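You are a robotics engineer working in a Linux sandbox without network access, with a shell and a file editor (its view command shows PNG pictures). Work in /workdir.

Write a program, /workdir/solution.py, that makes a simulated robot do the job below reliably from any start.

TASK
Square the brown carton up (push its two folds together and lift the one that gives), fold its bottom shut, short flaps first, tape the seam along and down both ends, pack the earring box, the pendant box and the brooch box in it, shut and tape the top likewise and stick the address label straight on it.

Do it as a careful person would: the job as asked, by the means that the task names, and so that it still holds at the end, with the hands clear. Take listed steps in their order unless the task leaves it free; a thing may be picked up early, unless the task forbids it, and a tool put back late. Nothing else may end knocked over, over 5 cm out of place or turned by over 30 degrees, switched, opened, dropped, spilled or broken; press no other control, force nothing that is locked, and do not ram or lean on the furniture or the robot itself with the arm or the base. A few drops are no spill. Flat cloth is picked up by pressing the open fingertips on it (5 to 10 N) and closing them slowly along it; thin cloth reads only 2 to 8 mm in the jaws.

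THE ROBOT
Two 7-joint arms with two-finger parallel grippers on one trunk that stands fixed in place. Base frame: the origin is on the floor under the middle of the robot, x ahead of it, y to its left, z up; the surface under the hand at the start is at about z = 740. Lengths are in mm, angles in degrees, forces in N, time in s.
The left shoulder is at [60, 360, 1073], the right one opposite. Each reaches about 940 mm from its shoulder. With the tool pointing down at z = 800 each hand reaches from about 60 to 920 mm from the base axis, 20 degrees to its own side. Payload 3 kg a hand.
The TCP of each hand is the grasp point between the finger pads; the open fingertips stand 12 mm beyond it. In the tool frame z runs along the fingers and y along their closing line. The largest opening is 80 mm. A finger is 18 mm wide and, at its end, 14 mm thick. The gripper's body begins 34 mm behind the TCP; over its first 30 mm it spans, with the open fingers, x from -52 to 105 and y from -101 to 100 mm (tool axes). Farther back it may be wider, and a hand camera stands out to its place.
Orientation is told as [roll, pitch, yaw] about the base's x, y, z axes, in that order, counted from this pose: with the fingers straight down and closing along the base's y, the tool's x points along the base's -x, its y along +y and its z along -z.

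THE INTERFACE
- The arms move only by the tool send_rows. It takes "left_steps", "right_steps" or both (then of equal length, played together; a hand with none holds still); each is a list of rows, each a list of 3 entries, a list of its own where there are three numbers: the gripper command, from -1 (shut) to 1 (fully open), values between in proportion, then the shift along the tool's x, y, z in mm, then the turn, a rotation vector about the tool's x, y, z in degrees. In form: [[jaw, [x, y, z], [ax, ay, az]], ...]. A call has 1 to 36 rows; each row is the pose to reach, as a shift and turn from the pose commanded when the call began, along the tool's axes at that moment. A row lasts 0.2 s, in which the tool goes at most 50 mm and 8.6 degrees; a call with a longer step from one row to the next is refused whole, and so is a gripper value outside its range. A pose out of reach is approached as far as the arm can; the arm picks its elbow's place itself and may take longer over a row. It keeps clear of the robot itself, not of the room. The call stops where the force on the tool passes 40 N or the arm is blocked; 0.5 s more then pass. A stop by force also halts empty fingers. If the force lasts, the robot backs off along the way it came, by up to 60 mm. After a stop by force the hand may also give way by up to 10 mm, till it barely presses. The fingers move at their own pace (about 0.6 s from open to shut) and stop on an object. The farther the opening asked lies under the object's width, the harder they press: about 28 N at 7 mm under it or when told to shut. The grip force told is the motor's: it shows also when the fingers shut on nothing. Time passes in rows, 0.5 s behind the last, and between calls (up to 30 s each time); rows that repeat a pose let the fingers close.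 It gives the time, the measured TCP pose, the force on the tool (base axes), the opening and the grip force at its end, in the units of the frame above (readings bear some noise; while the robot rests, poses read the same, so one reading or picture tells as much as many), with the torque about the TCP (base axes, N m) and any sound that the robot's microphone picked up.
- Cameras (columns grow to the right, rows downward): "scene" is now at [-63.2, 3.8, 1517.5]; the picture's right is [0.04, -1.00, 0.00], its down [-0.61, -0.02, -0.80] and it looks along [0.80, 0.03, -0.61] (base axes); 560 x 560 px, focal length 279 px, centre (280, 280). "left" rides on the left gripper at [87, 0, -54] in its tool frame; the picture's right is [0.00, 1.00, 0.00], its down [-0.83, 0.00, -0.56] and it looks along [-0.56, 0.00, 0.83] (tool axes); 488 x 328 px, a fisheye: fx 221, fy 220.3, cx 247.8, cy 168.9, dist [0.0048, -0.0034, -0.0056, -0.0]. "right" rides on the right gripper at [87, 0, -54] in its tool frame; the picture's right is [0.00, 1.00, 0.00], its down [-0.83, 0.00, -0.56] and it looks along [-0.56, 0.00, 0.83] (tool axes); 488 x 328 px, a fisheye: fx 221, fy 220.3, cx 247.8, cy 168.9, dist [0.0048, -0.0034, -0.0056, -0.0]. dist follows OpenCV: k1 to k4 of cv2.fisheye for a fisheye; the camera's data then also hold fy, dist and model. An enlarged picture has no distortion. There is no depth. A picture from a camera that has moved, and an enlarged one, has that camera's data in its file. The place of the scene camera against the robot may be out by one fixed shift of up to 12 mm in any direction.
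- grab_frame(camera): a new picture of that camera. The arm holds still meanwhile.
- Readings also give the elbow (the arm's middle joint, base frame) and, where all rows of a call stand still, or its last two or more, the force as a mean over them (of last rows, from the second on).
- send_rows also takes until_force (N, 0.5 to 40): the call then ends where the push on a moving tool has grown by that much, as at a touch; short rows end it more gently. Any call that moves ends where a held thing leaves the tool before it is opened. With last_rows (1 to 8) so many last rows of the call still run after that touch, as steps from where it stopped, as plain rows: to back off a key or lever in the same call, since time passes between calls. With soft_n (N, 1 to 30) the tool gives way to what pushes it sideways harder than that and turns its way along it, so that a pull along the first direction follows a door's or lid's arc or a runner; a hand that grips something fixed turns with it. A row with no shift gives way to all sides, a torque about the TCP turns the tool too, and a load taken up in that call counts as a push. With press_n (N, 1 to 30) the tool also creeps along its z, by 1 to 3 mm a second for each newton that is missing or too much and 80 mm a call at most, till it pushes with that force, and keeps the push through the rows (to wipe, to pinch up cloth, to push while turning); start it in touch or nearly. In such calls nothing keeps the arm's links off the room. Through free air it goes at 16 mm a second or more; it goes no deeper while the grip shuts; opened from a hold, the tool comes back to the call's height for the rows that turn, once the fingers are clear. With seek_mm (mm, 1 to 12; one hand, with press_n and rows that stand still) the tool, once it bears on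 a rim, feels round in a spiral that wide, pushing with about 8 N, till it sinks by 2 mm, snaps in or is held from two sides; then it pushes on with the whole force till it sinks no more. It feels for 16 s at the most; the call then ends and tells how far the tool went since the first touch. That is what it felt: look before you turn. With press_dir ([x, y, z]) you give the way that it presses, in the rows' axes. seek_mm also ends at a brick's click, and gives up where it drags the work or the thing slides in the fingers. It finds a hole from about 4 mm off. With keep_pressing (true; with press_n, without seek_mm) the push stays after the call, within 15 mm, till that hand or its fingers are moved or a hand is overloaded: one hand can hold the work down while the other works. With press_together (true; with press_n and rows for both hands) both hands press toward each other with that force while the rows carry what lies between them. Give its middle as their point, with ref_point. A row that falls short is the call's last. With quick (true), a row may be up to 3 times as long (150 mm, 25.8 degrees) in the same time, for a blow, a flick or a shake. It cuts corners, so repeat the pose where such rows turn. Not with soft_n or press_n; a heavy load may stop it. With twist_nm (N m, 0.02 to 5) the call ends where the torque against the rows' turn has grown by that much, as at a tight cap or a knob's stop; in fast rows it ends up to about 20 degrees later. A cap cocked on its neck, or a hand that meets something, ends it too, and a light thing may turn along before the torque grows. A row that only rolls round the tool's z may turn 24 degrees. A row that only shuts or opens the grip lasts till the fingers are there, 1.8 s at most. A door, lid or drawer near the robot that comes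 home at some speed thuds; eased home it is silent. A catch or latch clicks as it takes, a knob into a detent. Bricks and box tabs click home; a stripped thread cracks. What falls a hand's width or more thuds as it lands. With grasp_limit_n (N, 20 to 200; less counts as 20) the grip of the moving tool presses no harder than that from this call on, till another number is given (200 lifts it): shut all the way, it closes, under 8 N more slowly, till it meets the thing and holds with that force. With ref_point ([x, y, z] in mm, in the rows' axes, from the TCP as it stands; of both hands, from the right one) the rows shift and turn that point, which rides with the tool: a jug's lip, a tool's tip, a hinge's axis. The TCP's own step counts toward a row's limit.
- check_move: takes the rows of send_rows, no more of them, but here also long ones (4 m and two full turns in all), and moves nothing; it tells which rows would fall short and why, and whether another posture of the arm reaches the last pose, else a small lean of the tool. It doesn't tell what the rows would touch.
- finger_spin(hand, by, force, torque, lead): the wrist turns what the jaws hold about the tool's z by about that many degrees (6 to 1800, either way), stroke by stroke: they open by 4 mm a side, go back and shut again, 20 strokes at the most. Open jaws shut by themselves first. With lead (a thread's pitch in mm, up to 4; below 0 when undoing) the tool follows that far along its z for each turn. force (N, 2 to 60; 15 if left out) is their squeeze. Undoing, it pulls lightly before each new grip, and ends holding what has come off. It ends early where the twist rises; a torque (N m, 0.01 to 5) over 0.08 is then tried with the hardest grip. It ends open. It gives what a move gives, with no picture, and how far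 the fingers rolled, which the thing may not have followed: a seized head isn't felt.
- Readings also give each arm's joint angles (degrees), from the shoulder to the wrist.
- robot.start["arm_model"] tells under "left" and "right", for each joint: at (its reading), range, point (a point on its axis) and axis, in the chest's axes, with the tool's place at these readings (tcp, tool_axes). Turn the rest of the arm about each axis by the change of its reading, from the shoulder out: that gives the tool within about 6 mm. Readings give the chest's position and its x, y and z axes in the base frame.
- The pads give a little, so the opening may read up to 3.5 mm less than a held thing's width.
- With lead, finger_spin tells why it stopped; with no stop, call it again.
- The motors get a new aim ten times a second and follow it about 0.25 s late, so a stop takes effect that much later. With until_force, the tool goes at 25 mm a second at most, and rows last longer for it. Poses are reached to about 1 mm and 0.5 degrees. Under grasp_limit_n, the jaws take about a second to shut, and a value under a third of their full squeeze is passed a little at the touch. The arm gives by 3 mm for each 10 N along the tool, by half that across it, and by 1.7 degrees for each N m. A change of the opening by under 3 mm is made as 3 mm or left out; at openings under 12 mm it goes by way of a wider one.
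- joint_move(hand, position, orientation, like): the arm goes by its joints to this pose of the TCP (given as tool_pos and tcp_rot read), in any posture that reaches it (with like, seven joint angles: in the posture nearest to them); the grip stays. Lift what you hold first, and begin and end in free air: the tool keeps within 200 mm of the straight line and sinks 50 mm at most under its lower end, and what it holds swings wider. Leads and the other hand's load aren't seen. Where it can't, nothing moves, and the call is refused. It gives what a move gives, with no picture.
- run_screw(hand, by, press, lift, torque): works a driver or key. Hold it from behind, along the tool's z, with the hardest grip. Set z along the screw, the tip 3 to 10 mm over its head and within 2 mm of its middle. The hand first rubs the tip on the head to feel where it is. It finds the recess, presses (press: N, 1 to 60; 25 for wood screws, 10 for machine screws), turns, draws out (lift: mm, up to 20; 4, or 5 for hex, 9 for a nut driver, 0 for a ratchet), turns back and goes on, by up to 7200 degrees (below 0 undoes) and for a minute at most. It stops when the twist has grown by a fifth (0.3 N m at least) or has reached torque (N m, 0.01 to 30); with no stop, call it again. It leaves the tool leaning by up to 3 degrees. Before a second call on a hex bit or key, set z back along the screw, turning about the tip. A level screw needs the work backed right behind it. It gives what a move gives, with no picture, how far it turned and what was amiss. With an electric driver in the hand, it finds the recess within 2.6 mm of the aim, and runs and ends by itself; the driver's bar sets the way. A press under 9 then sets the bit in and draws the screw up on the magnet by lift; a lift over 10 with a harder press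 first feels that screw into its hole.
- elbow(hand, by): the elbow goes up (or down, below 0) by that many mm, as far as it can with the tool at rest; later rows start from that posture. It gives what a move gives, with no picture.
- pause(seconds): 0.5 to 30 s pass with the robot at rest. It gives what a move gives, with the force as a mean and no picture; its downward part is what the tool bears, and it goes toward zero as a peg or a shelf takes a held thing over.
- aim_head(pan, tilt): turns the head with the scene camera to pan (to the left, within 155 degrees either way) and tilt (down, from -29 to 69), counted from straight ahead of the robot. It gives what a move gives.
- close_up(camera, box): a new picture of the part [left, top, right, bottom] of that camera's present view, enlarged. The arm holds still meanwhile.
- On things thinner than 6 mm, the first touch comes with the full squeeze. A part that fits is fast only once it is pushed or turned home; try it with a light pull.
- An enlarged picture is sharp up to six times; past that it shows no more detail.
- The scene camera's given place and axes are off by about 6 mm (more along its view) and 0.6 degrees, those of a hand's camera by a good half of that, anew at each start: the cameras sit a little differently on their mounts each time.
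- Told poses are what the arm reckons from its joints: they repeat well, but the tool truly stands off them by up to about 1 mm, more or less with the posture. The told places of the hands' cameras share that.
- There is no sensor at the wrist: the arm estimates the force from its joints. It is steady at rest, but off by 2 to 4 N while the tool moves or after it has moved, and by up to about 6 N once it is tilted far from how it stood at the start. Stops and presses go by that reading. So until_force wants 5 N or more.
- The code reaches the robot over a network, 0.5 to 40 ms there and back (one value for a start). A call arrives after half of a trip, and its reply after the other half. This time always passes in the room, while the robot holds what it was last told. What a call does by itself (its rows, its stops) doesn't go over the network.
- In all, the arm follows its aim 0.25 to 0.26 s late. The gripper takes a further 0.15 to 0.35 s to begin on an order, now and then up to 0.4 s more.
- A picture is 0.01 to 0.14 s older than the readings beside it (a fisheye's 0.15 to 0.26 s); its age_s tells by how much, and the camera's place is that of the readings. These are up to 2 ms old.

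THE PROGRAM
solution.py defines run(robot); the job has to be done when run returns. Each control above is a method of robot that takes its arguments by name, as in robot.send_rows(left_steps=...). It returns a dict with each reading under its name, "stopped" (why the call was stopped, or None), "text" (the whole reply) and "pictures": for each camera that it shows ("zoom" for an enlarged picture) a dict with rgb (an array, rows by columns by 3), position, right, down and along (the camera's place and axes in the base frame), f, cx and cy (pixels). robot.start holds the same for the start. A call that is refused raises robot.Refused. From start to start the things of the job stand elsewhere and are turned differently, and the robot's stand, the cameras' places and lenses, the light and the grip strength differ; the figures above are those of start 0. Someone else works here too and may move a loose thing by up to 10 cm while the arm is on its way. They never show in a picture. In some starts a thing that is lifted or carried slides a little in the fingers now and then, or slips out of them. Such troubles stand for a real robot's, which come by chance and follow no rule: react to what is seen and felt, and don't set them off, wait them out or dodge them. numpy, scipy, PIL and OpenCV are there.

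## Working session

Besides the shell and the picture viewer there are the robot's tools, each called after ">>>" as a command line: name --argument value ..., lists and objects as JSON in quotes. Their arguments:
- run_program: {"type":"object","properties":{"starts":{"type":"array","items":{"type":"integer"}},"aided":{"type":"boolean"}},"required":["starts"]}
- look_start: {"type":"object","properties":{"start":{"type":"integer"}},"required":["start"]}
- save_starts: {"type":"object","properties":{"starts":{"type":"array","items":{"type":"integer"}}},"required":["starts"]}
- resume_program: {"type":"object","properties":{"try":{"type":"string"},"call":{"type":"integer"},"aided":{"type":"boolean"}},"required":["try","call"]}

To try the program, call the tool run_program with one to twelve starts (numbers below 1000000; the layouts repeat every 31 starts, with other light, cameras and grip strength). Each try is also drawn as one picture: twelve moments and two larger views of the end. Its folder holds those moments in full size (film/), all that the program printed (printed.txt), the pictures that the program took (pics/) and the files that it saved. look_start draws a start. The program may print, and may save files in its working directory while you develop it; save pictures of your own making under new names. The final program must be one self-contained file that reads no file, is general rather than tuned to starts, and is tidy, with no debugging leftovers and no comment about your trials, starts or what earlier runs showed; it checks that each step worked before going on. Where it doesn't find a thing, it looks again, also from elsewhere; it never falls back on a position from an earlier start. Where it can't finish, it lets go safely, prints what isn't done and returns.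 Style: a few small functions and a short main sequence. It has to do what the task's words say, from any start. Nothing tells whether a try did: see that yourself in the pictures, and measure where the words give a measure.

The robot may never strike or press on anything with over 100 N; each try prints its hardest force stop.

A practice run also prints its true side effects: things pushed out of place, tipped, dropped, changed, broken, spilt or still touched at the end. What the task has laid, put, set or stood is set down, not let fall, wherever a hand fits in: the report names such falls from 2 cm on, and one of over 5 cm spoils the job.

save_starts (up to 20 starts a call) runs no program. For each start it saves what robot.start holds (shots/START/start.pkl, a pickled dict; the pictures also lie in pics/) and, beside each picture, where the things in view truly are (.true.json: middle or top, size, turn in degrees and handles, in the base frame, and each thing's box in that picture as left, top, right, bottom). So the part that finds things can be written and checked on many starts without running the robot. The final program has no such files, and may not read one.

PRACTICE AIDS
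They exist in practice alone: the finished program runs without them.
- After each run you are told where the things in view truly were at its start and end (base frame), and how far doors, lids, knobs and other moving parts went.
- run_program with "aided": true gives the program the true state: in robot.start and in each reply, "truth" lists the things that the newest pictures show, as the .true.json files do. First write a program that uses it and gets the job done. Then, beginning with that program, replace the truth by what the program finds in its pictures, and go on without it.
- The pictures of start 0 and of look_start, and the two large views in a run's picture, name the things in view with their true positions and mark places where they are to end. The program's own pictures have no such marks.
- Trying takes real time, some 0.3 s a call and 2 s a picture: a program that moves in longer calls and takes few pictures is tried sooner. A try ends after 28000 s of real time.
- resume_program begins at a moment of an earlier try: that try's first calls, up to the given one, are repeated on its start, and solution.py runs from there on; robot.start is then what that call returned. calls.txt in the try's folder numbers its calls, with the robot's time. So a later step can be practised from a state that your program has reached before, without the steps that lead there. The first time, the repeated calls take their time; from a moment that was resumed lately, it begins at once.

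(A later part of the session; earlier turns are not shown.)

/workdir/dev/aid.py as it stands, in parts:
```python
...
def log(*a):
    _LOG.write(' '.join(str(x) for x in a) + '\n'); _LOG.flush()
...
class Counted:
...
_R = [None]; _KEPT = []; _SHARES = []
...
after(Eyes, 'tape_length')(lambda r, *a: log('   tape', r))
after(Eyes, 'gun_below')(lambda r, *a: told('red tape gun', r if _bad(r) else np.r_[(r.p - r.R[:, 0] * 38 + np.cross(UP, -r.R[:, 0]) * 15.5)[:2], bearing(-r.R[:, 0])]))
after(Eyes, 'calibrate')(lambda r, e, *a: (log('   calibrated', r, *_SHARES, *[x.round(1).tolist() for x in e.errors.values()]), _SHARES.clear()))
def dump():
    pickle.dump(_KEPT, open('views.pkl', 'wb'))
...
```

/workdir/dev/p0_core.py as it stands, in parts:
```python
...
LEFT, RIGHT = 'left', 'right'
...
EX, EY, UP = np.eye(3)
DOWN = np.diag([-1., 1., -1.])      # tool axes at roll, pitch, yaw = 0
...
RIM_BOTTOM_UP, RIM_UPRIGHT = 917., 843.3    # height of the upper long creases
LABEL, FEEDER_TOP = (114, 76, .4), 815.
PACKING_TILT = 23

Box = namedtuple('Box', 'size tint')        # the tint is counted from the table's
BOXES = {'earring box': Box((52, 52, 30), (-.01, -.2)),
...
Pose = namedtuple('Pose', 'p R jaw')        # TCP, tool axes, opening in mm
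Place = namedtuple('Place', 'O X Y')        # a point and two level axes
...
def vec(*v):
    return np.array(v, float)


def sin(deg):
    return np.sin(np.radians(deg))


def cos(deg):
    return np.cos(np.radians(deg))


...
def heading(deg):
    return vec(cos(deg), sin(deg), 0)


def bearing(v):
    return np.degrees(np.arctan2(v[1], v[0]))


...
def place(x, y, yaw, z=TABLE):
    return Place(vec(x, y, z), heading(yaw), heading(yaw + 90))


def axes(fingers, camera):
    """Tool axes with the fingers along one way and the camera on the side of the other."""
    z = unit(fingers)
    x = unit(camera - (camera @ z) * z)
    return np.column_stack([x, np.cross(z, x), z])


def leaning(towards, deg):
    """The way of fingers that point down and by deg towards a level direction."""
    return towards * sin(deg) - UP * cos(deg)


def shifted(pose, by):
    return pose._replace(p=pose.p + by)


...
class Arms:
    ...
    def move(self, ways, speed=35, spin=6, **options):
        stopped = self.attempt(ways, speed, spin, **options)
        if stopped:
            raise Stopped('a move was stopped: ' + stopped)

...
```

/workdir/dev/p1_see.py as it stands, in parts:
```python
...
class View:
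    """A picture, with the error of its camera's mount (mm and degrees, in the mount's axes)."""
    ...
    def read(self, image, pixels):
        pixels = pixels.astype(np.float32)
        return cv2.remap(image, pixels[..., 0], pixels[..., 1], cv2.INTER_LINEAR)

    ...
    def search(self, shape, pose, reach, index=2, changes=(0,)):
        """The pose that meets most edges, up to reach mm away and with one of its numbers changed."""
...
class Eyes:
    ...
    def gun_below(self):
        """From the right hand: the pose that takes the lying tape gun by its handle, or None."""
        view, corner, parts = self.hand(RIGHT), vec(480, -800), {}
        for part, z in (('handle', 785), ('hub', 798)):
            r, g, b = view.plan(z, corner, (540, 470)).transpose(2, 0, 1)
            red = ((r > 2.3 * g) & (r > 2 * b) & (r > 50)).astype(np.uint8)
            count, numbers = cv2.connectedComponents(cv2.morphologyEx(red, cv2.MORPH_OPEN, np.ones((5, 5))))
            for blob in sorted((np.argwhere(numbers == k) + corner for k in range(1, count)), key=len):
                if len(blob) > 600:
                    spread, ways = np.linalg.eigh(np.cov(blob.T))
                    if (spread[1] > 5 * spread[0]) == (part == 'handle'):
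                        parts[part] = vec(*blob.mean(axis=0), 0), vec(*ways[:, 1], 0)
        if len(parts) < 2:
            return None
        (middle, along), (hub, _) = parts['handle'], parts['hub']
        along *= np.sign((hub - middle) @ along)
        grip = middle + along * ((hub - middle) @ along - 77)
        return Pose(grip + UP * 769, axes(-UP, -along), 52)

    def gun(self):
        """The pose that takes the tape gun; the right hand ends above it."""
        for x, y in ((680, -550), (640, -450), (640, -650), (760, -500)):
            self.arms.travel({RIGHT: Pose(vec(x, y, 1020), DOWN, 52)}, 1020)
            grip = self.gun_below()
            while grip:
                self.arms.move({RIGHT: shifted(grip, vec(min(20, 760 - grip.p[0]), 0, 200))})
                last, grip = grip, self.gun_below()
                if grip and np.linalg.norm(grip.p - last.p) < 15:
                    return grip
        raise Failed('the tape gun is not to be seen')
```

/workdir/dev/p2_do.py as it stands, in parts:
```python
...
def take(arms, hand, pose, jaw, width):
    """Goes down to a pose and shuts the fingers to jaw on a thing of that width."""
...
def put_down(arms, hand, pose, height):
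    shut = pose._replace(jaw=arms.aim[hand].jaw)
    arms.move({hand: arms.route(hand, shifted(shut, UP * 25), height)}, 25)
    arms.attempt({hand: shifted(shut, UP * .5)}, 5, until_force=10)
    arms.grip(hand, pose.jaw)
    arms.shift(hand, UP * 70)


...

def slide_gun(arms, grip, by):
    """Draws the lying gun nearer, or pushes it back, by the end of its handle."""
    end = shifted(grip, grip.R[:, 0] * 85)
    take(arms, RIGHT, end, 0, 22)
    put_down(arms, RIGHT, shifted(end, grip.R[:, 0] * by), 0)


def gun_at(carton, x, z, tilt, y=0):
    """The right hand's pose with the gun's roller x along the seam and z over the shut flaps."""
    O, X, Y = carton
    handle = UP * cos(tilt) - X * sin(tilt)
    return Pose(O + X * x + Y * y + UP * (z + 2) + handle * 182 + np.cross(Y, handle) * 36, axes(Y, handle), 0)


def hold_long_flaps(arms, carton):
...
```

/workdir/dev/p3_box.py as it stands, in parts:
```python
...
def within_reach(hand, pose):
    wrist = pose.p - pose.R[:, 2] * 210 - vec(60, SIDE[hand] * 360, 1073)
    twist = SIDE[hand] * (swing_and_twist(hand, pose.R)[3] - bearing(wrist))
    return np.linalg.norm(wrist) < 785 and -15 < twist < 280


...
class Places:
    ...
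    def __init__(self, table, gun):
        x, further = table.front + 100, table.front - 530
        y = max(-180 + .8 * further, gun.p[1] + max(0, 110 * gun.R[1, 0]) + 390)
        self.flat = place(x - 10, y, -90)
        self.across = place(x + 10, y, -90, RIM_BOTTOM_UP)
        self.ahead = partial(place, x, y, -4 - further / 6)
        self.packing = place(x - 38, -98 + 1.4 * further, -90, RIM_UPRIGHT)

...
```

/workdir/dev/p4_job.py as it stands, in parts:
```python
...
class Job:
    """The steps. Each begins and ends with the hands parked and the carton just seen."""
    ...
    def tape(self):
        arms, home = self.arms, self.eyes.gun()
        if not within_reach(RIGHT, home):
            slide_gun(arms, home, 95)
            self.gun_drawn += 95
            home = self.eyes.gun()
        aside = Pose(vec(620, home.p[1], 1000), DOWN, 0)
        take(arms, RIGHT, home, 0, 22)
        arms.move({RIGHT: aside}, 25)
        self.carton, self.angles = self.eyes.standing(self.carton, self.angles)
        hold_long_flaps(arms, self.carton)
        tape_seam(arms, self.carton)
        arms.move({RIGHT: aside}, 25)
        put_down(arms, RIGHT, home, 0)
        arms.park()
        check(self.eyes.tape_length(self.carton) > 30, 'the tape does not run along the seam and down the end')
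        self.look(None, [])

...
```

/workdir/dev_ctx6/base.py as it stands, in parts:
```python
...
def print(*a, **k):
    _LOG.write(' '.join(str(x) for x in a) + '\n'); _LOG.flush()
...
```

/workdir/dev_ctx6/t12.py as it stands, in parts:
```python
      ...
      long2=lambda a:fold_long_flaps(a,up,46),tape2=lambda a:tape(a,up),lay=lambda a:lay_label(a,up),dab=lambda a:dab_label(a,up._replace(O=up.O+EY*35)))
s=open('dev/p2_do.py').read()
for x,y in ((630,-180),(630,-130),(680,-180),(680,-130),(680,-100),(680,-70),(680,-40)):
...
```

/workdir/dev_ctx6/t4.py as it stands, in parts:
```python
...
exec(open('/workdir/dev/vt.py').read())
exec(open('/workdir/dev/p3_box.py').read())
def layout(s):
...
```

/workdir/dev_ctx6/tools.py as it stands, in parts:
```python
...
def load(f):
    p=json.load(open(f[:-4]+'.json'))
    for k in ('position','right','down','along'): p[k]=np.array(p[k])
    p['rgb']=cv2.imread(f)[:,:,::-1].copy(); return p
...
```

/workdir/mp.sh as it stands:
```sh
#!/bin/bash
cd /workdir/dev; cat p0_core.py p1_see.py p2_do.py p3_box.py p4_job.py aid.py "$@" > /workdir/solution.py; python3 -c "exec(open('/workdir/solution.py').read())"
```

```bash
cd /workdir && python3 - <<'E'
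import re,glob,numpy as np
exec(open('dev/p0_core.py').read())
seen={}
for f in sorted(glob.glob('runs/0[56]*/log.txt')):
    s=int(re.search(r'start(\d+)',f)[1])%31
    m=re.search(r'red tape gun \[\s*(\d+)\s+(-\d+)\s+(-?\d+)\]',open(f).read())
    if m and s not in seen: seen[s]=[int(x) for x in m.groups()]
for s,(x,y,yaw) in sorted(seen.items()):
    a=heading(yaw); p=vec(x,y,769)-a*38-np.cross(UP,a)*15.5
    print(s,p.round(),yaw,[round(np.linalg.norm(p-leaning(a,k)*210-vec(60,-360,1073))) for k in (0,17)])
E
grep -l slide_gun runs/06*/log.txt; grep -c "take:" runs/061_start116/log.txt
```

```text
0 [ 685. -563.  769.] 8 [663, 611]
1 [ 731. -511.  769.] 24 [694, 647]
2 [ 691. -576.  769.] 11 [673, 623]
3 [ 682. -672.  769.] 10 [702, 656]
4 [ 710. -545.  769.] 11 [682, 630]
5 [ 708. -688.  769.] 10 [733, 686]
6 [ 709. -640.  769.] 10 [713, 665]
7 [ 709. -640.  769.] 10 [713, 665]
8 [ 727. -568.  769.] 4 [705, 650]
9 [ 756. -564.  769.] -4 [731, 673]
12 [ 769. -526.  769.] -7 [735, 675]
14 [ 771. -620.  769.] 6 [763, 710]
15 [ 834. -574.  769.] 8 [808, 754]
16 [ 757. -696.  769.] 2 [779, 727]
18 [ 710. -686.  769.] 0 [733, 681]
21 [ 776. -604.  769.] 10 [762, 711]
23 [ 869. -602.  769.] -1 [849, 792]
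28 [ 827. -570.  769.] -5 [801, 742]
29 [ 696. -506.  769.] -5 [659, 601]
6
```

```bash
cd /workdir && cp -r dev dev_ctx9 && python3 - <<'E'
def sub(f,a,b):
    s=open(f).read(); assert s.count(a)==1,(f,a,s.count(a)); open(f,'w').write(s.replace(a,b))
sub('dev/p0_core.py',"PACKING_TILT = 23\n","PACKING_TILT = 23\nGUN_TILT = 17       # the hand's camera then backs the handle's end, so that the gun cannot sag in the fingers\n")
sub('dev/p1_see.py','"""From the right hand: the pose that takes the lying tape gun by its handle, or None."""','"""From the right hand: where to take the lying tape gun, X pointing to its roller, or None."""')
sub('dev/p1_see.py',"""        grip = middle + along * ((hub - middle) @ along - 77)
        return Pose(grip + UP * 769, axes(-UP, -along), 52)
""","""        return Place(middle + along * ((hub - middle) @ along - 77) + UP * 769, along, np.cross(UP, along))
""")
sub('dev/p1_see.py','''        """The pose that takes the tape gun; the right hand ends above it."""''','''        """The tape gun; the right hand ends above it."""''')
sub('dev/p1_see.py',"""            grip = self.gun_below()
            while grip:
                self.arms.move({RIGHT: shifted(grip, vec(min(20, 760 - grip.p[0]), 0, 200))})
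                last, grip = grip, self.gun_below()
                if grip and np.linalg.norm(grip.p - last.p) < 15:
                    return grip
""","""            gun = self.gun_below()
            for _ in range(4 if gun else 0):
                self.arms.move({RIGHT: Pose(vec(min(gun.O[0] + 20, 760), gun.O[1], 970), axes(-UP, -gun.X), 52)})
                last, gun = gun, self.gun_below()
                if not gun:
                    break
                if np.linalg.norm(gun.O - last.O) < 15:
                    return gun
""")
sub('dev/p2_do.py','''def slide_gun(arms, grip, by):
    """Draws the lying gun nearer, or pushes it back, by the end of its handle."""
    end = shifted(grip, grip.R[:, 0] * 85)
    take(arms, RIGHT, end, 0, 22)
    put_down(arms, RIGHT, shifted(end, grip.R[:, 0] * by), 0)
''','''def on_gun(gun, back=0):
    return Pose(gun.O - gun.X * back, axes(leaning(gun.X, GUN_TILT), -gun.X), 52)


def slide_gun(arms, gun, by):
    """Draws the lying gun nearer, or pushes it back, by the end of its handle."""
    take(arms, RIGHT, on_gun(gun, 85), 0, 22)
    put_down(arms, RIGHT, on_gun(gun, 85 + by), 0)
''')
sub('dev/p2_do.py',"""    return Pose(O + X * x + Y * y + UP * (z + 2) + handle * 182 + np.cross(Y, handle) * 36, axes(Y, handle), 0)
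""","""    return Pose(O + X * x + Y * y + UP * (z + 2) + handle * 182 + np.cross(Y, handle) * 36,
                axes(Y * cos(GUN_TILT) - handle * sin(GUN_TILT), handle), 0)
""")
sub('dev/p3_box.py',"gun.p[1] + max(0, 110 * gun.R[1, 0]) + 390","gun.O[1] + max(0, -110 * gun.X[1]) + 390")
sub('dev/p4_job.py',"""        arms, home = self.arms, self.eyes.gun()
        if not within_reach(RIGHT, home):
            slide_gun(arms, home, 95)
            self.gun_drawn += 95
            home = self.eyes.gun()
        aside = Pose(vec(620, home.p[1], 1000), DOWN, 0)
""","""        arms, gun = self.arms, self.eyes.gun()
        if not within_reach(RIGHT, on_gun(gun)):
            slide_gun(arms, gun, 45)
            self.gun_drawn += 45
            gun = self.eyes.gun()
        home = on_gun(gun)
        aside = Pose(vec(620, home.p[1], 1000), home.R, 0)
""")
sub('dev/aid.py',"np.r_[(r.p - r.R[:, 0] * 38 + np.cross(UP, -r.R[:, 0]) * 15.5)[:2], bearing(-r.R[:, 0])]","np.r_[(r.O + r.X * 38 + r.Y * 15.5)[:2], bearing(r.X)]")
E
./mp.sh; grep -n "== " runs/061_start107/log.txt; cat runs/062_start107/log.txt | head -5
```

```text
1:== #0 look_round t=0 18:05:58
20:== #30 bring_near t=56 18:07:05
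117:== #170 open_up t=274 18:11:55
130:== #180 square_up t=305 18:12:31
149:== #200 stand t=350 18:13:12
163:== #210 shut_short_flaps t=379 18:13:51
171:== #218 turn_seam_ahead t=405 18:14:16
180:== #226 shut_long_flaps t=431 18:14:40
188:== #233 tape t=451 18:14:57
239:== end 18:19:00
#1 park:3 lF[1 -1 -2]w80 rF[1 -2 1]w80  bro:683,-167,742/-65/0 ear:678,63,755/5/0 pen:831,13,754/-101/0 bro:623,157,756/-129/0 add:827,145,815/-107/0  
#2 gun:3 lF[0 0 -2]w80 rF[0 -1 -1]w52  bro:683,-167,742/-65/0 ear:678,63,755/5/0 pen:831,13,754/-101/0 bro:623,157,756/-129/0 add:827,145,815/-107/0 red:814,-603,769/6/0  
   see #4 r red tape gun [ 809 -599    6]  err [-4.5  3.6 -0.2]
#5 gun:6 lF[0 1 -2]w80 rF[-1 -2 2]w52  bro:683,-167,742/-65/0 ear:678,63,755/5/0 pen:831,13,754/-101/0 bro:623,157,756/-129/0 add:827,145,815/-107/0 red:814,-603,769/6/0  
   see #7 r red tape gun [ 811 -602    6]  err [-3.5  1.2  0.3]
```

```bash
cd /workdir && grep -E "calibrated|table|standing" runs/061_start107/log.txt | cut -c1-260 | head -20; ls dev/*.py | tr '\n' ' '; sed -n 188,240p runs/061_start107/log.txt | cut -c1-200
```

```text
   calibrated True 0.86 [-8.9, -1.5, -3.5, 0.3, -0.0, -0.1] [0.8, -1.2, -1.3, 0.1, -0.1, -0.3] [0.8, -1.2, 1.9, 0.3, 0.0, 0.1]
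   table Table(front=533, left=311) [ 623.  -177.6  740. ]
   see #210 s standing [ 645 -178  -88   -2   -2    0    0] 0.84,0.84,0.85 err [ 1.4 -0.   0.6]
   see #218 s standing [ 644 -178  -89    1   88   -1   89] 0.77,0.77,0.77 err [ 0.9 -0.5  0.3]
   see #226 s standing [ 631 -177   -4   -2   89    2   88] 0.66,0.76,0.73 err [-3.4  0.1 -0.2]
   see #233 s standing [ 632 -174   -5   45   90   44   90] 0.82,0.82,0.82 err [-3.5  0.2  0.4]
   see #245 s standing [ 632 -174   -5   44   90   44   90] 0.80,0.80,0.79 err [-3.5  0.2  0.4]
   see #285 standing NONE 0.15,0.14,0.12,0.38,0.38,0.37,0.28,0.30,0.24,0.40,0.39,0.40,0.26,0.25,0.25,0.17,0.19,0.21 the standing carton is not to be seen
TROUBLE the standing carton is not to be seen lF[0 0 0]w80 rF[1 -1 -1]w80 Bb=41 Fb=52 Lw=88 Rb=88 bro:603,-294,895/169/180 ear:584,261,755/0/0 pen:662,261,754/90/0 bro:623,157,756/-129/0 add:827,145,815/-107/0
dev/aid.py dev/base.py dev/e1.py dev/e10.py dev/e11.py dev/e12.py dev/e13.py dev/e14.py dev/e15.py dev/e16.py dev/e17.py dev/e18.py dev/e19.py dev/e2.py dev/e20.py dev/e3.py dev/e30.py dev/e4.py dev/e5.py dev/e6.py dev/e7.py dev/e8.py dev/e9.py dev/flaps.py dev/gun.py dev/k1.py dev/k2.py dev/kin.py dev/m1.py dev/m2.py dev/m3.py dev/m4.py dev/m5.py dev/p0_core.py dev/p1_see.py dev/p2_do.py dev/p3_box.py dev/p4_job.py dev/stub.py dev/t1.py dev/t10.py dev/t11.py dev/t12.py dev/t13.py dev/t14.py dev/t15.py dev/t16.py dev/t17.py dev/t18.py dev/t19.py dev/t2.py dev/t3.py dev/t4.py dev/t5.py dev/t6.py dev/t7.py dev/t8.py dev/t9.py dev/tools.py dev/v1.py dev/vis0.py dev/vt.py == #233 tape t=451 18:14:57
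#234 gun:3 lF[-1 0 -2]w79 rF[0 0 -1]w52 Bb=44 Fb=44 Lw=87 bro:642,-98,866/175/90 ear:584,261,755/0/0 pen:662,261,754/90/0 bro:623,157,756/-129/0 add:827,145,815/-107/0 red:814,-603,769/6/0  
   see #236 r red tape gun [ 807 -601    6]  err [-6.7  2.  -0.1]
#237 gun:6 lF[0 1 -1]w79 rF[1 -1 0]w52 Bb=44 Lw=87 bro:642,-98,866/175/90 ear:584,261,755/0/0 pen:662,261,754/90/0 bro:623,157,756/-129/0 add:827,145,815/-107/0 red:814,-603,769/6/0  
   see #239 r red tape gun [ 808 -604    7]  err [-5.8 -1.   0.6]
#240 take:2 lF[1 0 0]w79 rF[-1 -1 2]w52 Bb=44 Lw=87 bro:642,-98,866/175/90 ear:584,261,755/0/0 pen:662,261,754/90/0 bro:623,157,756/-129/0 add:827,145,815/-107/0 red:814,-603,769/6/0  
#241 take:3 lF[1 0 0]w79 rF[0 0 1]w52  bro:642,-98,866/175/90 ear:584,261,755/0/0 pen:662,261,754/90/0 bro:623,157,756/-129/0 add:827,145,815/-107/0 red:814,-603,769/6/0  
#242 grip:5 lF[1 0 0]w79 rF[0 0 3]w22  bro:642,-98,866/175/90 ear:584,261,755/0/0 pen:662,261,754/90/0 bro:623,157,756/-129/0 add:827,145,815/-107/0 red:814,-602,769/6/0  
#243 take:6 lF[1 0 0]w79 rF[1 -1 -4]w22 Lw=87 bro:642,-98,866/175/90 ear:584,261,755/0/0 pen:662,261,754/90/0 bro:623,157,756/-129/0 add:827,145,815/-107/0 red:814,-602,779/7/4  
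#244 tape:8 lF[0 0 0]w79 rF[2 -2 -5]w22 Bb=44 bro:642,-98,866/175/90 ear:584,261,755/0/0 pen:662,261,754/90/0 bro:623,157,756/-129/0 add:827,145,815/-107/0 red:662,-607,986/0/18  
   see #245 s standing [ 632 -174   -5   44   90   44   90] 0.80,0.80,0.79 err [-3.5  0.2  0.4]
#246 hold_long_flaps:7 lF[0 0 0]w79 rF[2 -3 -2]w22 Bb=44 Fb=44 Lw=87 bro:642,-98,866/175/90 ear:584,261,755/0/0 pen:662,261,754/90/0 bro:623,157,756/-129/0 add:827,145,815/-107/0 red:663,-607,986/0/18
#247 hold_long_flaps:8 lF[-1 0 14]w31 rF[2 -2 -3]w22  bro:641,-100,866/175/90 ear:584,261,755/0/0 pen:662,261,754/90/0 bro:623,157,756/-129/0 add:827,145,815/-107/0 red:662,-607,986/0/18  
#248 tape_seam:6 lF[-1 -1 14]w31 rF[-3 1 -8]w22  bro:641,-100,866/175/90 ear:584,261,755/0/0 pen:662,261,754/90/0 bro:623,157,756/-129/0 add:827,145,815/-107/0 red:845,-178,1004/113/108  
#249 tape_seam:7 lF[-2 0 14]w31 rF[-1 -2 -6]w22  bro:641,-100,866/175/90 ear:584,261,755/0/0 pen:662,261,754/90/0 bro:623,157,756/-129/0 add:827,145,815/-107/0 red:827,-177,1005/107/107  
#250 tape_seam:8 lF[-2 0 14]w31 rF[-1 0 -6]w22  bro:641,-100,866/175/90 ear:584,261,755/0/0 pen:662,261,754/90/0 bro:623,157,756/-129/0 add:827,145,815/-107/0 red:828,-178,1043/108/107  
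#251 tape_seam:9 lF[-1 0 14]w31 rF[-2 0 2]w27  bro:641,-99,866/175/90 ear:584,261,755/0/0 pen:662,261,754/90/0 bro:623,157,756/-129/0 add:827,145,815/-107/0 red:730,-167,1076/48/111  
#252 tape_seam:10 lF[0 0 0]w29 rF[-2 0 2]w27 Bb=70 Ft=1 bro:642,-97,866/175/90 ear:584,261,755/0/0 pen:662,261,754/90/0 bro:623,157,756/-129/0 add:827,145,815/-107/0 red:730,-166,1076/49/111  
#253 tape_seam:11 lF[0 -1 0]w29 rF[-4 1 4]w27 Bb=53 Ft=2 Lw=92 bro:652,-62,866/156/90 ear:584,261,755/0/0 pen:662,261,754/90/0 bro:623,157,756/-129/0 add:827,145,815/-107/0 red:729,-166,1075/51/112  
#255 tape_seam:12 lF[0 0 -1]w29 rF[-4 2 -2]w24 Bb=42 Fb=81 Lw=90 bro:638,-64,867/162/90 ear:584,261,755/0/0 pen:662,261,754/90/0 bro:623,157,756/-129/0 add:827,145,815/-107/0 red:474,-148,1064/18/102 
#256 tape_seam:15 lF[2 0 3]w80 rF[-2 0 -1]w22 Bb=37 Lw=89 bro:626,-65,866/167/90 ear:584,261,755/0/0 pen:662,261,754/90/0 bro:623,157,756/-129/0 add:827,145,815/-107/0 red:473,-152,1060/14/100  
#257 tape_seam:16 lF[-3 1 26]w80 rF[-2 0 -2]w22 Bb=38 Lb=92 Lw=89 Rb=92 bro:626,-66,866/167/90 ear:584,261,755/0/0 pen:662,261,754/90/0 bro:623,157,756/-129/0 add:827,145,815/-107/0 red:472,-152,1060/
#258 tape_seam:17 lF[-2 1 25]w80 rF[-7 0 2]w28 Bb=42 Lb=97 Lw=89 Rb=95 bro:626,-66,866/167/90 ear:584,261,755/0/0 pen:662,261,754/90/0 bro:623,157,756/-129/0 add:827,145,815/-107/0 red:416,-145,1004/1
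#259 tape_seam:19 lF[-2 2 24]w80 rF[-3 0 3]w30 Bb=49 Lb=102 Lw=89 Rb=98 bro:626,-65,866/167/90 ear:584,261,755/0/0 pen:662,261,754/90/0 bro:623,157,756/-129/0 add:827,145,815/-107/0 red:469,-149,1037/
#260 tape_seam:20 lF[-2 3 25]w80 rF[-4 0 0]w31 Bb=41 Lb=102 Lw=89 Rb=98 bro:626,-65,866/167/90 ear:584,261,755/0/0 pen:662,261,754/90/0 bro:623,157,756/-129/0 add:827,145,815/-107/0 red:432,-147,1036/
#261 tape_seam:21 lF[1 2 -1]w80 rF[-4 1 -5]w28 Bb=40 Fb=53 Lb=88 Lw=88 Rb=102 bro:640,-173,917/140/114 ear:584,261,755/0/0 pen:662,261,754/90/0 bro:623,157,756/-129/0 add:827,145,815/-107/0 red:443,-2
#262 tape:12 lF[1 2 0]w80 rF[1 0 -4]w27 Fb=52 Lw=88 bro:603,-294,895/169/180 ear:584,261,755/0/0 pen:662,261,754/90/0 bro:623,157,756/-129/0 add:827,145,815/-107/0 red:653,-598,972/16/36  
#263 put_down:2 lF[0 1 1]w80 rF[2 -2 -3]w22 Fb=52 Lw=88 bro:603,-294,895/169/180 ear:584,261,755/0/0 pen:662,261,754/90/0 bro:623,157,756/-129/0 add:827,145,815/-107/0 red:815,-603,788/6/7  
#264 put_down:3 lF[0 1 1]w80 rF[1 -2 0]w22 Fb=52 Lw=88 bro:603,-294,895/169/180 ear:584,261,755/0/0 pen:662,261,754/90/0 bro:623,157,756/-129/0 add:827,145,815/-107/0 red:817,-602,769/6/0  
#265 grip:5 lF[0 1 1]w80 rF[2 -2 1]w52 Fb=52 Lw=88 bro:603,-294,895/169/180 ear:584,261,755/0/0 pen:662,261,754/90/0 bro:623,157,756/-129/0 add:827,145,815/-107/0 red:816,-602,769/6/0  
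#266 put_down:5 lF[1 1 1]w80 rF[2 -1 -1]w52 Fb=52 Lw=88 bro:603,-294,895/169/180 ear:584,261,755/0/0 pen:662,261,754/90/0 bro:623,157,756/-129/0 add:827,145,815/-107/0 red:816,-602,769/6/0  
#267 park:3 lF[0 1 -1]w80 rF[0 0 1]w80 Bb=41 Fb=52 Lw=88 Rb=88 bro:603,-294,895/169/180 ear:584,261,755/0/0 pen:662,261,754/90/0 bro:623,157,756/-129/0 add:827,145,815/-107/0  
   tape 0
TROUBLE the tape does not run along the seam and down the end lF[2 -1 0]w80 rF[1 -3 0]w80 Bb=41 Fb=52 Lw=88 Rb=88 bro:603,-294,895/169/180 ear:584,261,755/0/0 pen:662,261,754/90/0 bro:623,157,756/-129
#271 grip:5 lF[2 -1 -1]w80 rF[1 -3 0]w80 Bb=41 Fb=52 Lw=88 Rb=88 bro:603,-294,895/169/180 ear:584,261,755/0/0 pen:662,261,754/90/0 bro:623,157,756/-129/0 add:827,145,815/-107/0  
#272 let_go:6 lF[1 1 0]w80 rF[1 -3 1]w80 Bb=41 Fb=52 Lw=88 Rb=88 bro:603,-294,895/169/180 ear:584,261,755/0/0 pen:662,261,754/90/0 bro:623,157,756/-129/0 add:827,145,815/-107/0  
#273 grip:5 lF[1 1 0]w80 rF[1 -3 1]w80 Bb=41 Fb=52 Lw=88 Rb=88 bro:603,-294,895/169/180 ear:584,261,755/0/0 pen:662,261,754/90/0 bro:623,157,756/-129/0 add:827,145,815/-107/0  
#274 let_go:6 lF[1 1 0]w80 rF[1 -2 1]w80 Bb=41 Fb=52 Lw=88 Rb=88 bro:603,-294,895/169/180 ear:584,261,755/0/0 pen:662,261,754/90/0 bro:623,157,756/-129/0 add:827,145,815/-107/0  
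#275 park:3 lF[0 -1 1]w80 rF[1 -1 1]w80 Bb=41 Fb=52 Lw=88 Rb=88 bro:603,-294,895/169/180 ear:584,261,755/0/0 pen:662,261,754/90/0 bro:623,157,756/-129/0 add:827,145,815/-107/0  
#276 park:3 lF[0 -1 1]w80 rF[1 -1 1]w80 Bb=41 Fb=52 Lw=88 Rb=88 bro:603,-294,895/169/180 ear:584,261,755/0/0 pen:662,261,754/90/0 bro:623,157,756/-129/0 add:827,145,815/-107/0  
#278 looks:6 lF[0 0 0]w80 rF[2 1 -1]w80 Fb=52 Lw=88 Rb=88 bro:603,-294,895/169/180 ear:584,261,755/0/0 pen:662,261,754/90/0 bro:623,157,756/-129/0 add:827,145,815/-107/0  
#281 park:3 lF[1 -1 0]w80 rF[0 -2 1]w80 Bb=41 Fb=52 Lw=88 Rb=88 bro:603,-294,895/169/180 ear:584,261,755/0/0 pen:662,261,754/90/0 bro:623,157,756/-129/0 add:827,145,815/-107/0  
#282 looks:6 lF[0 -1 0]w80 rF[0 -2 0]w80 Bb=41 Fb=52 Lw=88 Rb=88 bro:603,-294,895/169/180 ear:584,261,755/0/0 pen:662,261,754/90/0 bro:623,157,756/-129/0 add:827,145,815/-107/0  
#285 park:3 lF[0 0 0]w80 rF[1 -1 -1]w80 Bb=41 Fb=52 Lw=88 Rb=88 bro:603,-294,895/169/180 ear:584,261,755/0/0 pen:662,261,754/90/0 bro:623,157,756/-129/0 add:827,145,815/-107/0  
   see #285 standing NONE 0.15,0.14,0.12,0.38,0.38,0.37,0.28,0.30,0.24,0.40,0.39,0.40,0.26,0.25,0.25,0.17,0.19,0.21 the standing carton is not to be seen
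TROUBLE the standing carton is not to be seen lF[0 0 0]w80 rF[1 -1 -1]w80 Bb=41 Fb=52 Lw=88 Rb=88 bro:603,-294,895/169/180 ear:584,261,755/0/0 pen:662,261,754/90/0 bro:623,157,756/-129/0 add:827,145,8
#287 grip:5 lF[0 0 0]w80 rF[1 -1 -1]w80 Bb=41 Fb=52 Lw=88 Rb=88 bro:603,-294,895/169/180 ear:584,261,755/0/0 pen:662,261,754/90/0 bro:623,157,756/-129/0 add:827,145,815/-107/0  
#288 let_go:6 lF[1 1 -2]w80 rF[1 -1 -1]w80 Bb=41 Fb=52 Lw=88 Rb=88 bro:603,-294,895/169/180 ear:584,261,755/0/0 pen:662,261,754/90/0 bro:623,157,756/-129/0 add:827,145,815/-107/0  
#289 grip:5 lF[1 1 -2]w80 rF[0 -1 -1]w80 Bb=41 Fb=52 Lw=88 Rb=88 bro:603,-294,895/169/180 ear:584,261,755/0/0 pen:662,261,754/90/0 bro:623,157,756/-129/0 add:827,145,815/-107/0  
#290 let_go:6 lF[1 1 -2]w80 rF[1 -1 0]w80 Bb=41 Fb=52 Lw=88 Rb=88 bro:603,-294,895/169/180 ear:584,261,755/0/0 pen:662,261,754/90/0 bro:623,157,756/-129/0 add:827,145,815/-107/0  
#291 park:3 lF[1 0 1]w80 rF[1 -3 0]w80 Bb=41 Fb=52 Lw=88 Rb=88 bro:603,-294,895/169/180 ear:584,261,755/0/0 pen:662,261,754/90/0 bro:623,157,756/-129/0 add:827,145,815/-107/0  
== end 18:19:00
```

```bash
cd /workdir && for d in runs/06[01]*; do echo -n "$d: "; python3 - $d <<'E'
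import re,sys
L=open(sys.argv[1]+'/log.txt').read().split('\n'); out=[]; last=None
for l in L:
    m=re.search(r'red tape gun \[\s*(\d+).*err \[(.*)\]',l)
    if m: last=m[1]+':'+','.join(m[2].split())
    if 'tape_seam:9 ' in l: out.append(last+' F'+re.search(r'rF\[(.*?)\]',l)[1].split()[-1])
print(' | '.join(out))
E
done; cat dev/vt.py | head -40
```

```text
runs/060_start36: 745:-4.3,-2.,0.1 F-8 | 745:-4.8,-2.3,0.2 F-9
runs/060_start37: 
runs/060_start43: 809:-6.5,-1.4,-0.6 F-4 | 809:-6.8,-0.1,0.7 F-5 | 809:-6.9,-1.2,-0.6 F-4 | 812:-6.9,-0.7,-0. F-4
runs/060_start45: 808:-5.9,-1.,0.6 F-6 | 808:-5.6,-1.8,-0.2 F-6
runs/060_start46: 779:-4.9,-2.1,-0.7 F-8 | 780:-4.6,-1.5,0.3 F-9 | 781:-4.9,-2.5,0.2 F-6 | 782:-5.1,-2.1,0.3 F-6 | 783:-5.3,-2.3,0.2 F-8
runs/060_start47: 795:-5.9,0.3,0.9 F-3 | 795:-5.5,0.3,1.1 F-4
runs/060_start59: 773:-4.6,-0.1,0. F-9 | 775:-4.2,-1.1,0.4 F-9
runs/060_start60: 737:-3.2,-4.1,-0.8 F-2 | 737:-2.9,-4.4,-0.3 F-5
runs/060_start63: 761:-5.9,-3.3,0.1 F-3 | 762:-5.5,-3.2,0. F-3 | 763:-5.7,-3.1,-0.1 F-4 | 765:-5.4,-3.,-0.2 F-4 | 767:-5.4,-2.8,0.1 F-4
runs/060_start71: 795:-6.2,-1.8,-0.5 F-8 | 796:-5.8,-0.9,-0.7 F-8 | 797:-5.8,-1.2,-0.2 F-6 | 801:-6.2,-1.2,-0.6 F-8
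runs/060_start80: 748:-5.9,0.4,1.1 F-5 | 749:-6.,0.2,1. F-5
runs/060_start85: 815:-5.3,-1.3,0.4 F-2
runs/061_start100: 745:-3.9,-0.1,1.5 F7 | 744:-3.6,-0.8,1.6 F7
runs/061_start101: 764:-4.5,-0.1,0.6 F13 | 766:-4.2,-0.3,-0.1 F13
runs/061_start102: 795:-5.8,-1.1,0.1 F8 | 796:-4.8,-0.9,-0.2 F5
runs/061_start107: 808:-5.8,-1.,0.6 F2
runs/061_start116: 814:-6.5,-0.9,0.3 F8
runs/061_start122: 733:-5.5,-1.3,-0.5 F6 | 736:-5.2,-1.2,-0.8 F7
runs/061_start93: 
runs/061_start94: 761:-5.,-2.9,-0.2 F3 | 762:-4.9,-3.,-0.4 F0
runs/061_start95: 727:-3.,-2.3,0.4 F0 | 728:-2.4,-2.3,0.2 F1
runs/061_start96: 718:-4.,-2.7,0.9 F9 | 719:-3.8,-2.8,0.5 F9
runs/061_start97: 745:-4.3,-2.6,0.1 F1 | 746:-4.,-2.6,-0.1 F0
runs/061_start99: 744:-5.,-1.2,1.3 F7 | 744:-5.5,-1.4,1.4 F2
import sys, pickle, glob, time, os, json
for f in ('p0_core', 'p1_see', 'p2_do', 'p3_box'): exec(open('/workdir/dev/%s.py' % f).read())
np.set_printoptions(precision=1, suppress=True, linewidth=200)
os.chdir('/workdir')
def overlay(view, blocks, S=2, crop=True):
    im = cv2.resize(view.picture['rgb'], None, fx=S, fy=S, interpolation=cv2.INTER_CUBIC).copy()
    m = view.match(blocks, 2); s = m.samples
    pp = view.project(on_blocks(blocks, s)[0])
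    for p, a in zip(pp, m.met):
        cv2.circle(im, tuple(int(round(((v + .5) * S - .5) * 8)) for v in p), 10, (0, 255, 0) if a else (255, 0, 0), -1, cv2.LINE_AA, 3)
    if crop and len(pp):
        lo = np.maximum((pp.min(0) * S - 25).astype(int), 0); hi = (pp.max(0) * S + 25).astype(int); im = im[lo[1]:hi[1], lo[0]:hi[0]]
    return im
def sheet(ims, cols, w, f='/workdir/m.png'):
    ims = [cv2.resize(i, None, fx=min(w / i.shape[1], w / i.shape[0]), fy=min(w / i.shape[1], w / i.shape[0]), interpolation=cv2.INTER_AREA) for i in ims]
    rows = []
    for r in range(0, len(ims), cols):
        h = max(i.shape[0] for i in ims[r:r + cols]); row = np.zeros((h, w * cols, 3), np.uint8)
        for k, i in enumerate(ims[r:r + cols]): row[:i.shape[0], k * w:k * w + i.shape[1]] = i[:, :w]
        rows.append(row)
    cv2.imwrite(f, np.vstack(rows)[:, :, ::-1])
def load(d):
    V = pickle.load(open(d + '/views.pkl', 'rb'))
    for v in V: v['view'] = View(v['picture'], v['error'], Pose(*v['hand']) if v['hand'] else None)
    return V
def true_box(v, n):
    t = v['truth'].get(n)
    return t and vec(*t['centre'][:2], t['yaw'] + 90 * (n == 'pendant box'))
def fake(view, edge=None):
    e = Eyes.__new__(Eyes); e.edge = edge; e.head = lambda *a: view; e.looks = lambda *a: [view]; e.hand = lambda *a: view
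    return e
SH = []
_refine = refine
def refine(*a, **k):
    r = _refine(*a, **k); SH.append(round(r[1], 2)); return r
def shares():
    s = list(map(float, SH)); SH.clear(); return s
def layout(s):
    T = {}
    for c in ('scene', 'left', 'right'):
```

```bash
cd /workdir && python3 - <<'E'
def sub(f,a,b,n=1):
    s=open(f).read(); assert s.count(a)==n,(f,a,s.count(a)); open(f,'w').write(s.replace(a,b))
sub('dev/p1_see.py',"@ along - 77)","@ along - 69)")
sub('dev/p2_do.py',"handle * 182","handle * 174")
sub('dev/p2_do.py',"on_gun(gun, 85","on_gun(gun, 90",2)
sub('dev/aid.py',"r.X * 38","r.X * 30")
E
cat > dev/e31.py <<'E'

def run(robot):
    _R[0] = r = Counted(robot); job = Job(r); arms, eyes = job.arms, job.eyes
    for e, v in zip(eyes.errors.values(), ([-8.9, -1.5, -3.5, 0.3, -0.0, -0.1], [0.8, -1.2, -1.3, 0.1, -0.1, -0.3], [0.8, -1.2, 1.9, 0.3, 0.0, 0.1])): e[:] = v
    eyes.wide = View(pickle.load(open('/workdir/shots/14/start.pkl', 'rb'))['pictures']['scene'], eyes.errors['scene']) if 0 else eyes.wide
    job.carton = place(632, -174, -5, RIM_BOTTOM_UP); job.angles = [45, 90, 44, 90]
    try: job.tape()
    finally: dump()
E
python3 - <<'E'
s=open('/workdir/dev/e31.py').read().split('\n'); open('/workdir/dev/e31.py','w').write('\n'.join(l for l in s if 'shots' not in l))
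E
grep -n "start\[" dev/p*.py; sed -n 228,236p runs/061_start107/calls.txt | cut -c1-160
```

```text
dev/p1_see.py:262:        self.wide = View(self.robot.start['pictures']['scene'], self.errors['scene'])
228 439.1 s send_rows
229 444.4 s send_rows
230 446.1 s send_rows
231 447.0 s send_rows
232 451.3 s send_rows
233 451.4 s close_up
234 455.6 s send_rows
235 456.6 s pause
236 456.6 s grab_frame
```

```bash
cd /workdir && cat > dev/e31.py <<'E'

def run(robot):
    _R[0] = r = Counted(robot)
    r.start = {**robot.pause(seconds=.5), 'pictures': robot.grab_frame(camera='scene')['pictures']}
    job = Job(r); arms, eyes = job.arms, job.eyes
    for e, v in zip(eyes.errors.values(), ([-8.9, -1.5, -3.5, 0.3, -0.0, -0.1], [0.8, -1.2, -1.3, 0.1, -0.1, -0.3], [0.8, -1.2, 1.9, 0.3, 0.0, 0.1])): e[:] = v
    job.carton = place(632, -174, -5, RIM_BOTTOM_UP); job.angles = [45, 90, 44, 90]
    try: job.tape()
    finally: dump()
E
./mp.sh e31.py
```

```text
(no output)
```

>>> resume_program --try "061_start107" --call 232 --aided true

```text
start 107: the program crashed; ended at 518 s after 26 calls; force stops 1, the hardest at 41 N; side effects: tape gun is still touched; picture: runs/064_start107/film.png
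truly, at the start (base frame, mm): brown carton middle [683.0, -167.0, 742.0], turned -65.0 degrees; earring box middle [678.0, 63.0, 755.0], turned 5.0 degrees; brown carton inside top [642.0, -186.0, 818.0], turned -65.0 degrees; pendant box middle [831.0, 13.0, 754.0], turned -101.0 degrees; brooch box middle [623.0, 157.0, 756.0], turned -129.0 degrees; address label middle [827.0, 145.0, 815.0], turned -107.0 degrees; brown carton back bottom flap middle [667.0, -341.0, 751.0], turned to 0.0 degrees (shut 90.0, open 0.0); brown carton front bottom flap middle [602.0, -205.0, 742.0], turned to 0.0 degrees (shut 90.0, open 0.0); brown carton left bottom flap middle [591.0, -172.0, 748.0], turned to 0.0 degrees (shut 90.0, open 0.0); brown carton back wall middle [747.0, -303.0, 751.0], turned to 178.0 degrees (shut 90.0, open 0.0); label feeder middle [851.0, 138.0, 777.0], turned -107.0 degrees; brown carton left wall middle [668.0, -136.0, 748.0], turned to 2.0 degrees (shut 90.0, open 0.0); brown carton back top flap middle [827.0, -265.0, 751.0], turned to 0.0 degrees (shut 90.0, open 0.0); brown carton front top flap middle [763.0, -129.0, 742.0], turned to 0.0 degrees (shut 90.0, open 0.0); brown carton left top flap middle [744.0, -99.0, 748.0], turned to 0.0 degrees (shut 90.0, open 0.0)
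truly, at the end (base frame, mm): brown carton middle [648.0, -25.0, 866.0], turned 129.0 degrees; earring box middle [584.0, 261.0, 755.0], turned 0.0 degrees; brown carton inside top [588.0, -73.0, 911.0], turned 129.0 degrees; pendant box middle [662.0, 261.0, 754.0], turned 90.0 degrees; brooch box middle [623.0, 157.0, 756.0], turned -129.0 degrees; address label middle [827.0, 145.0, 815.0], turned -107.0 degrees; brown carton left bottom flap middle [633.0, -127.0, 914.0], turned to 88.8 degrees (shut 90.0, open 0.0); red tape gun middle [473.0, -172.0, 1053.0], turned -15.0 degrees; brown carton left wall middle [656.0, -158.0, 866.0], turned to 87.4 degrees (shut 90.0, open 0.0); brown carton front bottom flap middle [624.0, -44.0, 940.0], turned to 54.1 degrees (shut 90.0, open 0.0); brown carton back bottom flap middle [548.0, -97.0, 940.0], turned to 53.3 degrees (shut 90.0, open 0.0); brown carton left top flap middle [655.0, -158.0, 782.0], turned to 0.0 degrees (shut 90.0, open 0.0); brown carton back wall middle [524.0, -116.0, 866.0], turned to 92.6 degrees (shut 90.0, open 0.0); brown carton right bottom flap middle [539.0, -14.0, 914.0], turned to 88.8 degrees (shut 90.0, open 0.0); brown carton front top flap middle [647.0, -26.0, 778.0], turned to 1.5 degrees (shut 90.0, open 0.0); brown carton right wall middle [516.0, 17.0, 866.0], turned to 87.4 degrees (shut 90.0, open 0.0)
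truly, parts that move: brown carton back bottom flap turns from 90 (shut) to 0 (open) degrees: 0 at the start, 0 to 90.3 on the way, 53.3 at the end; brown carton front bottom flap turns from 90 (shut) to 0 (open) degrees: 0 at the start, 0 to 90.3 on the way, 54.1 at the end; brown carton left bottom flap turns from 90 (shut) to 0 (open) degrees: 0 at the start, 0 to 166.2 on the way, 88.8 at the end; brown carton back wall turns from 90 (shut) to 0 (open) degrees: 178 at the start, 45 to 178 on the way, 92.6 at the end; brown carton left wall turns from 90 (shut) to 0 (open) degrees: 2 at the start, 2 to 135 on the way, 87.4 at the end; brown carton back top flap turns from 90 (shut) to 0 (open) degrees: 0 at the start, -0.8 to 1.3 on the way, 0.7 at the end; brown carton front top flap turns from 90 (shut) to 0 (open) degrees: 0 at the start, 0 to 2.9 on the way, 1.5 at the end; brown carton left top flap turns from 90 (shut) to 0 (open) degrees: 0 at the start, 0 to 0 on the way, 0 at the end
Traceback (most recent call last):
  File "solution.py", line 1536, in run
    try: job.tape()
         ~~~~~~~~^^
  File "solution.py", line 1361, in tape
    tape_seam(arms, self.carton)
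    ~~~~~~~~~^^^^^^^^^^^^^^^^^^^
  File "solution.py", line 946, in tape_seam
    arms.move({LEFT: shifted(hold, -UP * 6)}, 4)
    ~~~~~~~~~^^^^^^^^^^^^^^^^^^^^^^^^^^^^^^^^^^^
  File "solution.py", line 193, in move
    raise Stopped('a move was stopped: ' + stopped)
<run_path>.Stopped: a move was stopped: stopped in row 4 (left hand): the force on the tool passed its limit at 41 N (the readings are from after the stop); the commanded pose is now the measured one
```

```bash
cd /workdir && sed -e 's/ear:[^ ]* //; s/pen:[^ ]* //; s/bro:623[^ ]* //; s/add:[^ ]* //' runs/064_start107/log.txt | cut -c1-200; grep -n "tape_seam" runs/061_start101/log.txt | head -14 | sed -e 's/ear:[^ ]* //; s/pen:[^ ]* //; s/add:[^ ]* //' | cut -c1-200; ls runs/064_start107/film
```

```text
#1 gun:3 lF[-1 1 -1]w79 rF[0 0 2]w52 Bb=44 Fb=44 Lw=87 bro:642,-98,866/175/90 red:814,-603,769/6/0  
   see #3 r red tape gun [ 808 -602    6]  err [-6.5  1.  -0.3]
#4 gun:6 lF[0 1 0]w79 rF[0 0 1]w52 Bb=44 Lw=87 bro:642,-98,866/175/90 red:814,-603,769/6/0  
   see #6 r red tape gun [ 808 -604    7]  err [-5.6 -1.4  0.6]
#7 take:2 lF[1 1 0]w79 rF[1 -1 2]w52 Lw=87 bro:642,-98,866/175/90 red:814,-603,769/6/0  
#8 take:3 lF[1 1 0]w79 rF[0 -2 1]w52  bro:642,-98,866/175/90 red:814,-603,769/6/0  
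#9 grip:5 lF[1 1 0]w79 rF[1 -2 1]w22  bro:642,-98,866/175/90 red:814,-603,769/6/0  
#10 take:6 lF[1 1 0]w79 rF[-1 -1 -4]w22 Lw=87 bro:642,-98,866/175/90 red:814,-602,783/7/1  
#11 tape:9 lF[1 0 0]w79 rF[-1 1 -4]w22 Bb=44 bro:642,-98,866/175/90 red:654,-602,1000/7/1  
   see #12 s standing [ 632 -175   -5   45   90   44   90] 0.81,0.81,0.81 err [-3.5 -0.3  0.5]
#13 hold_long_flaps:7 lF[1 1 -1]w79 rF[-1 -1 -4]w22 Bb=44 Fb=44 Lw=87 bro:642,-98,866/175/90 red:654,-602,999/7/1  
#14 hold_long_flaps:8 lF[-1 2 20]w30 rF[-1 -2 -4]w22  bro:641,-100,866/175/90 red:654,-602,999/7/1  
#15 tape_seam:6 lF[0 1 19]w31 rF[-4 0 -4]w22  bro:641,-100,866/175/90 red:841,-193,999/172/91  
#16 tape_seam:7 lF[-1 2 20]w31 rF[2 0 -6]w23 Lw=87 bro:641,-100,866/175/90 red:824,-192,1000/173/90  
#17 tape_seam:8 lF[-1 2 20]w31 rF[0 0 -6]w23  bro:641,-100,866/175/90 red:824,-192,1039/174/90  
#18 tape_seam:9 lF[-1 2 20]w31 rF[2 1 -3]w31  bro:641,-100,866/175/90 red:733,-185,1074/-9/85 HEARD rip, rip 
#19 tape_seam:10 lF[0 2 0]w29 rF[-1 1 -2]w31 Bb=74 Fb=73 bro:634,-99,866/175/90 red:732,-185,1072/-10/85  
#20 tape_seam:11 lF[0 0 -1]w29 rF[-3 0 -6]w22 Bb=53 Fb=50 Lb=88 Lw=88 Rb=88 bro:632,18,867/143/90 red:717,-189,1055/-67/85 HEARD rip 
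#22 tape_seam:12 lF[0 0 0]w29 rF[-2 0 -7]w22 Bb=53 Fb=51 Lw=87 bro:632,16,866/139/90 red:473,-172,1053/-15/84  
#23 tape_seam:15 lF[-1 2 26]w80 rF[-3 0 -6]w22 Bb=72 Fb=55 Ft=2 Lw=87 bro:645,-27,866/128/90 red:472,-172,1054/-15/84  
#24 tape_seam:16 lF[1 0 1]w80 rF[-3 -1 -5]w22 Bb=53 Fb=54 Lw=87 bro:648,-25,866/129/90 red:473,-172,1053/-15/84  STOP stopped in row 4 (left hand): the force on the tool passed its limit at 41 N (the 
176:#250 tape_seam:6 lF[0 -2 14]w32 rF[2 3 0]w22  bro:648,-95,866/174/90 bro:688,260,756/135/0 red:848,-195,1005/171/90  
177:#251 tape_seam:7 lF[-1 0 14]w32 rF[7 3 0]w22  bro:648,-95,866/174/90 bro:688,260,756/135/0 red:831,-194,1005/172/90 HEARD rip 
178:#252 tape_seam:8 lF[-1 0 15]w32 rF[6 3 0]w22  bro:648,-95,867/174/90 bro:688,260,756/135/0 red:831,-194,1044/173/90 HEARD rip, rip 
179:#253 tape_seam:9 lF[0 -1 14]w32 rF[3 4 13]w26  bro:648,-95,866/174/90 bro:688,260,756/135/0 red:733,-182,1080/-7/90 HEARD rip, rip 
180:#254 tape_seam:10 lF[1 0 -2]w29 rF[3 4 9]w22  bro:648,-94,866/174/90 bro:688,260,756/135/0 red:724,-180,1074/-7/90 HEARD rip 
181:#255 tape_seam:11 lF[-2 0 -2]w29 rF[3 4 9]w22 Lw=87 bro:648,-94,866/174/90 bro:688,260,756/135/0 red:724,-181,1074/-7/90  
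182:#257 tape_seam:12 lF[0 0 -2]w29 rF[2 5 3]w22 Lw=87 bro:648,-95,866/174/90 bro:688,260,756/135/0 red:474,-152,1065/-6/90 HEARD rip, rip, rip, rip, rip rip 
183:#258 tape_seam:15 lF[0 0 3]w80 rF[1 5 4]w22 Lw=87 bro:648,-95,866/174/90 bro:688,260,756/135/0 red:474,-152,1065/-6/90  
184:#259 tape_seam:16 lF[-3 0 24]w80 rF[1 5 3]w22 Lw=87 bro:648,-95,866/174/90 bro:688,260,756/135/0 red:474,-152,1065/-7/90  
185:#260 tape_seam:17 lF[-2 -1 24]w80 rF[-4 5 0]w22 Lw=87 bro:649,-95,866/174/90 bro:688,260,756/135/0 red:418,-146,988/-7/90 HEARD rip, rip, rip 
186:#261 tape_seam:19 lF[-1 -1 24]w80 rF[-2 5 -1]w22 Lw=87 bro:649,-95,866/174/90 bro:688,260,756/135/0 red:466,-152,1016/-8/90 HEARD snap 
187:#262 tape_seam:20 lF[-2 -1 24]w80 rF[1 5 -1]w22 Lw=87 bro:649,-95,866/174/90 bro:688,260,756/135/0 red:430,-147,1017/-7/90  
188:#263 tape_seam:21 lF[0 -1 -1]w80 rF[2 6 2]w22 Lw=87 bro:648,-94,866/174/90 bro:688,260,756/135/0 red:439,-299,1030/-8/90  
334:#397 tape_seam:6 lF[-2 2 14]w30 rF[1 3 1]w22 Bt=90 Ft=90 Lt=90 Rt=90 bro:633,-243,792/175/90 bro:639,-158,817/84/0 red:850,-188,931/173/90  
00_0s.png
01_32s.png
02_52s.png
03_81s.png
04_114s.png
05_150s.png
06_187s.png
07_236s.png
08_306s.png
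09_380s.png
10_444s.png
11_518s.png
```

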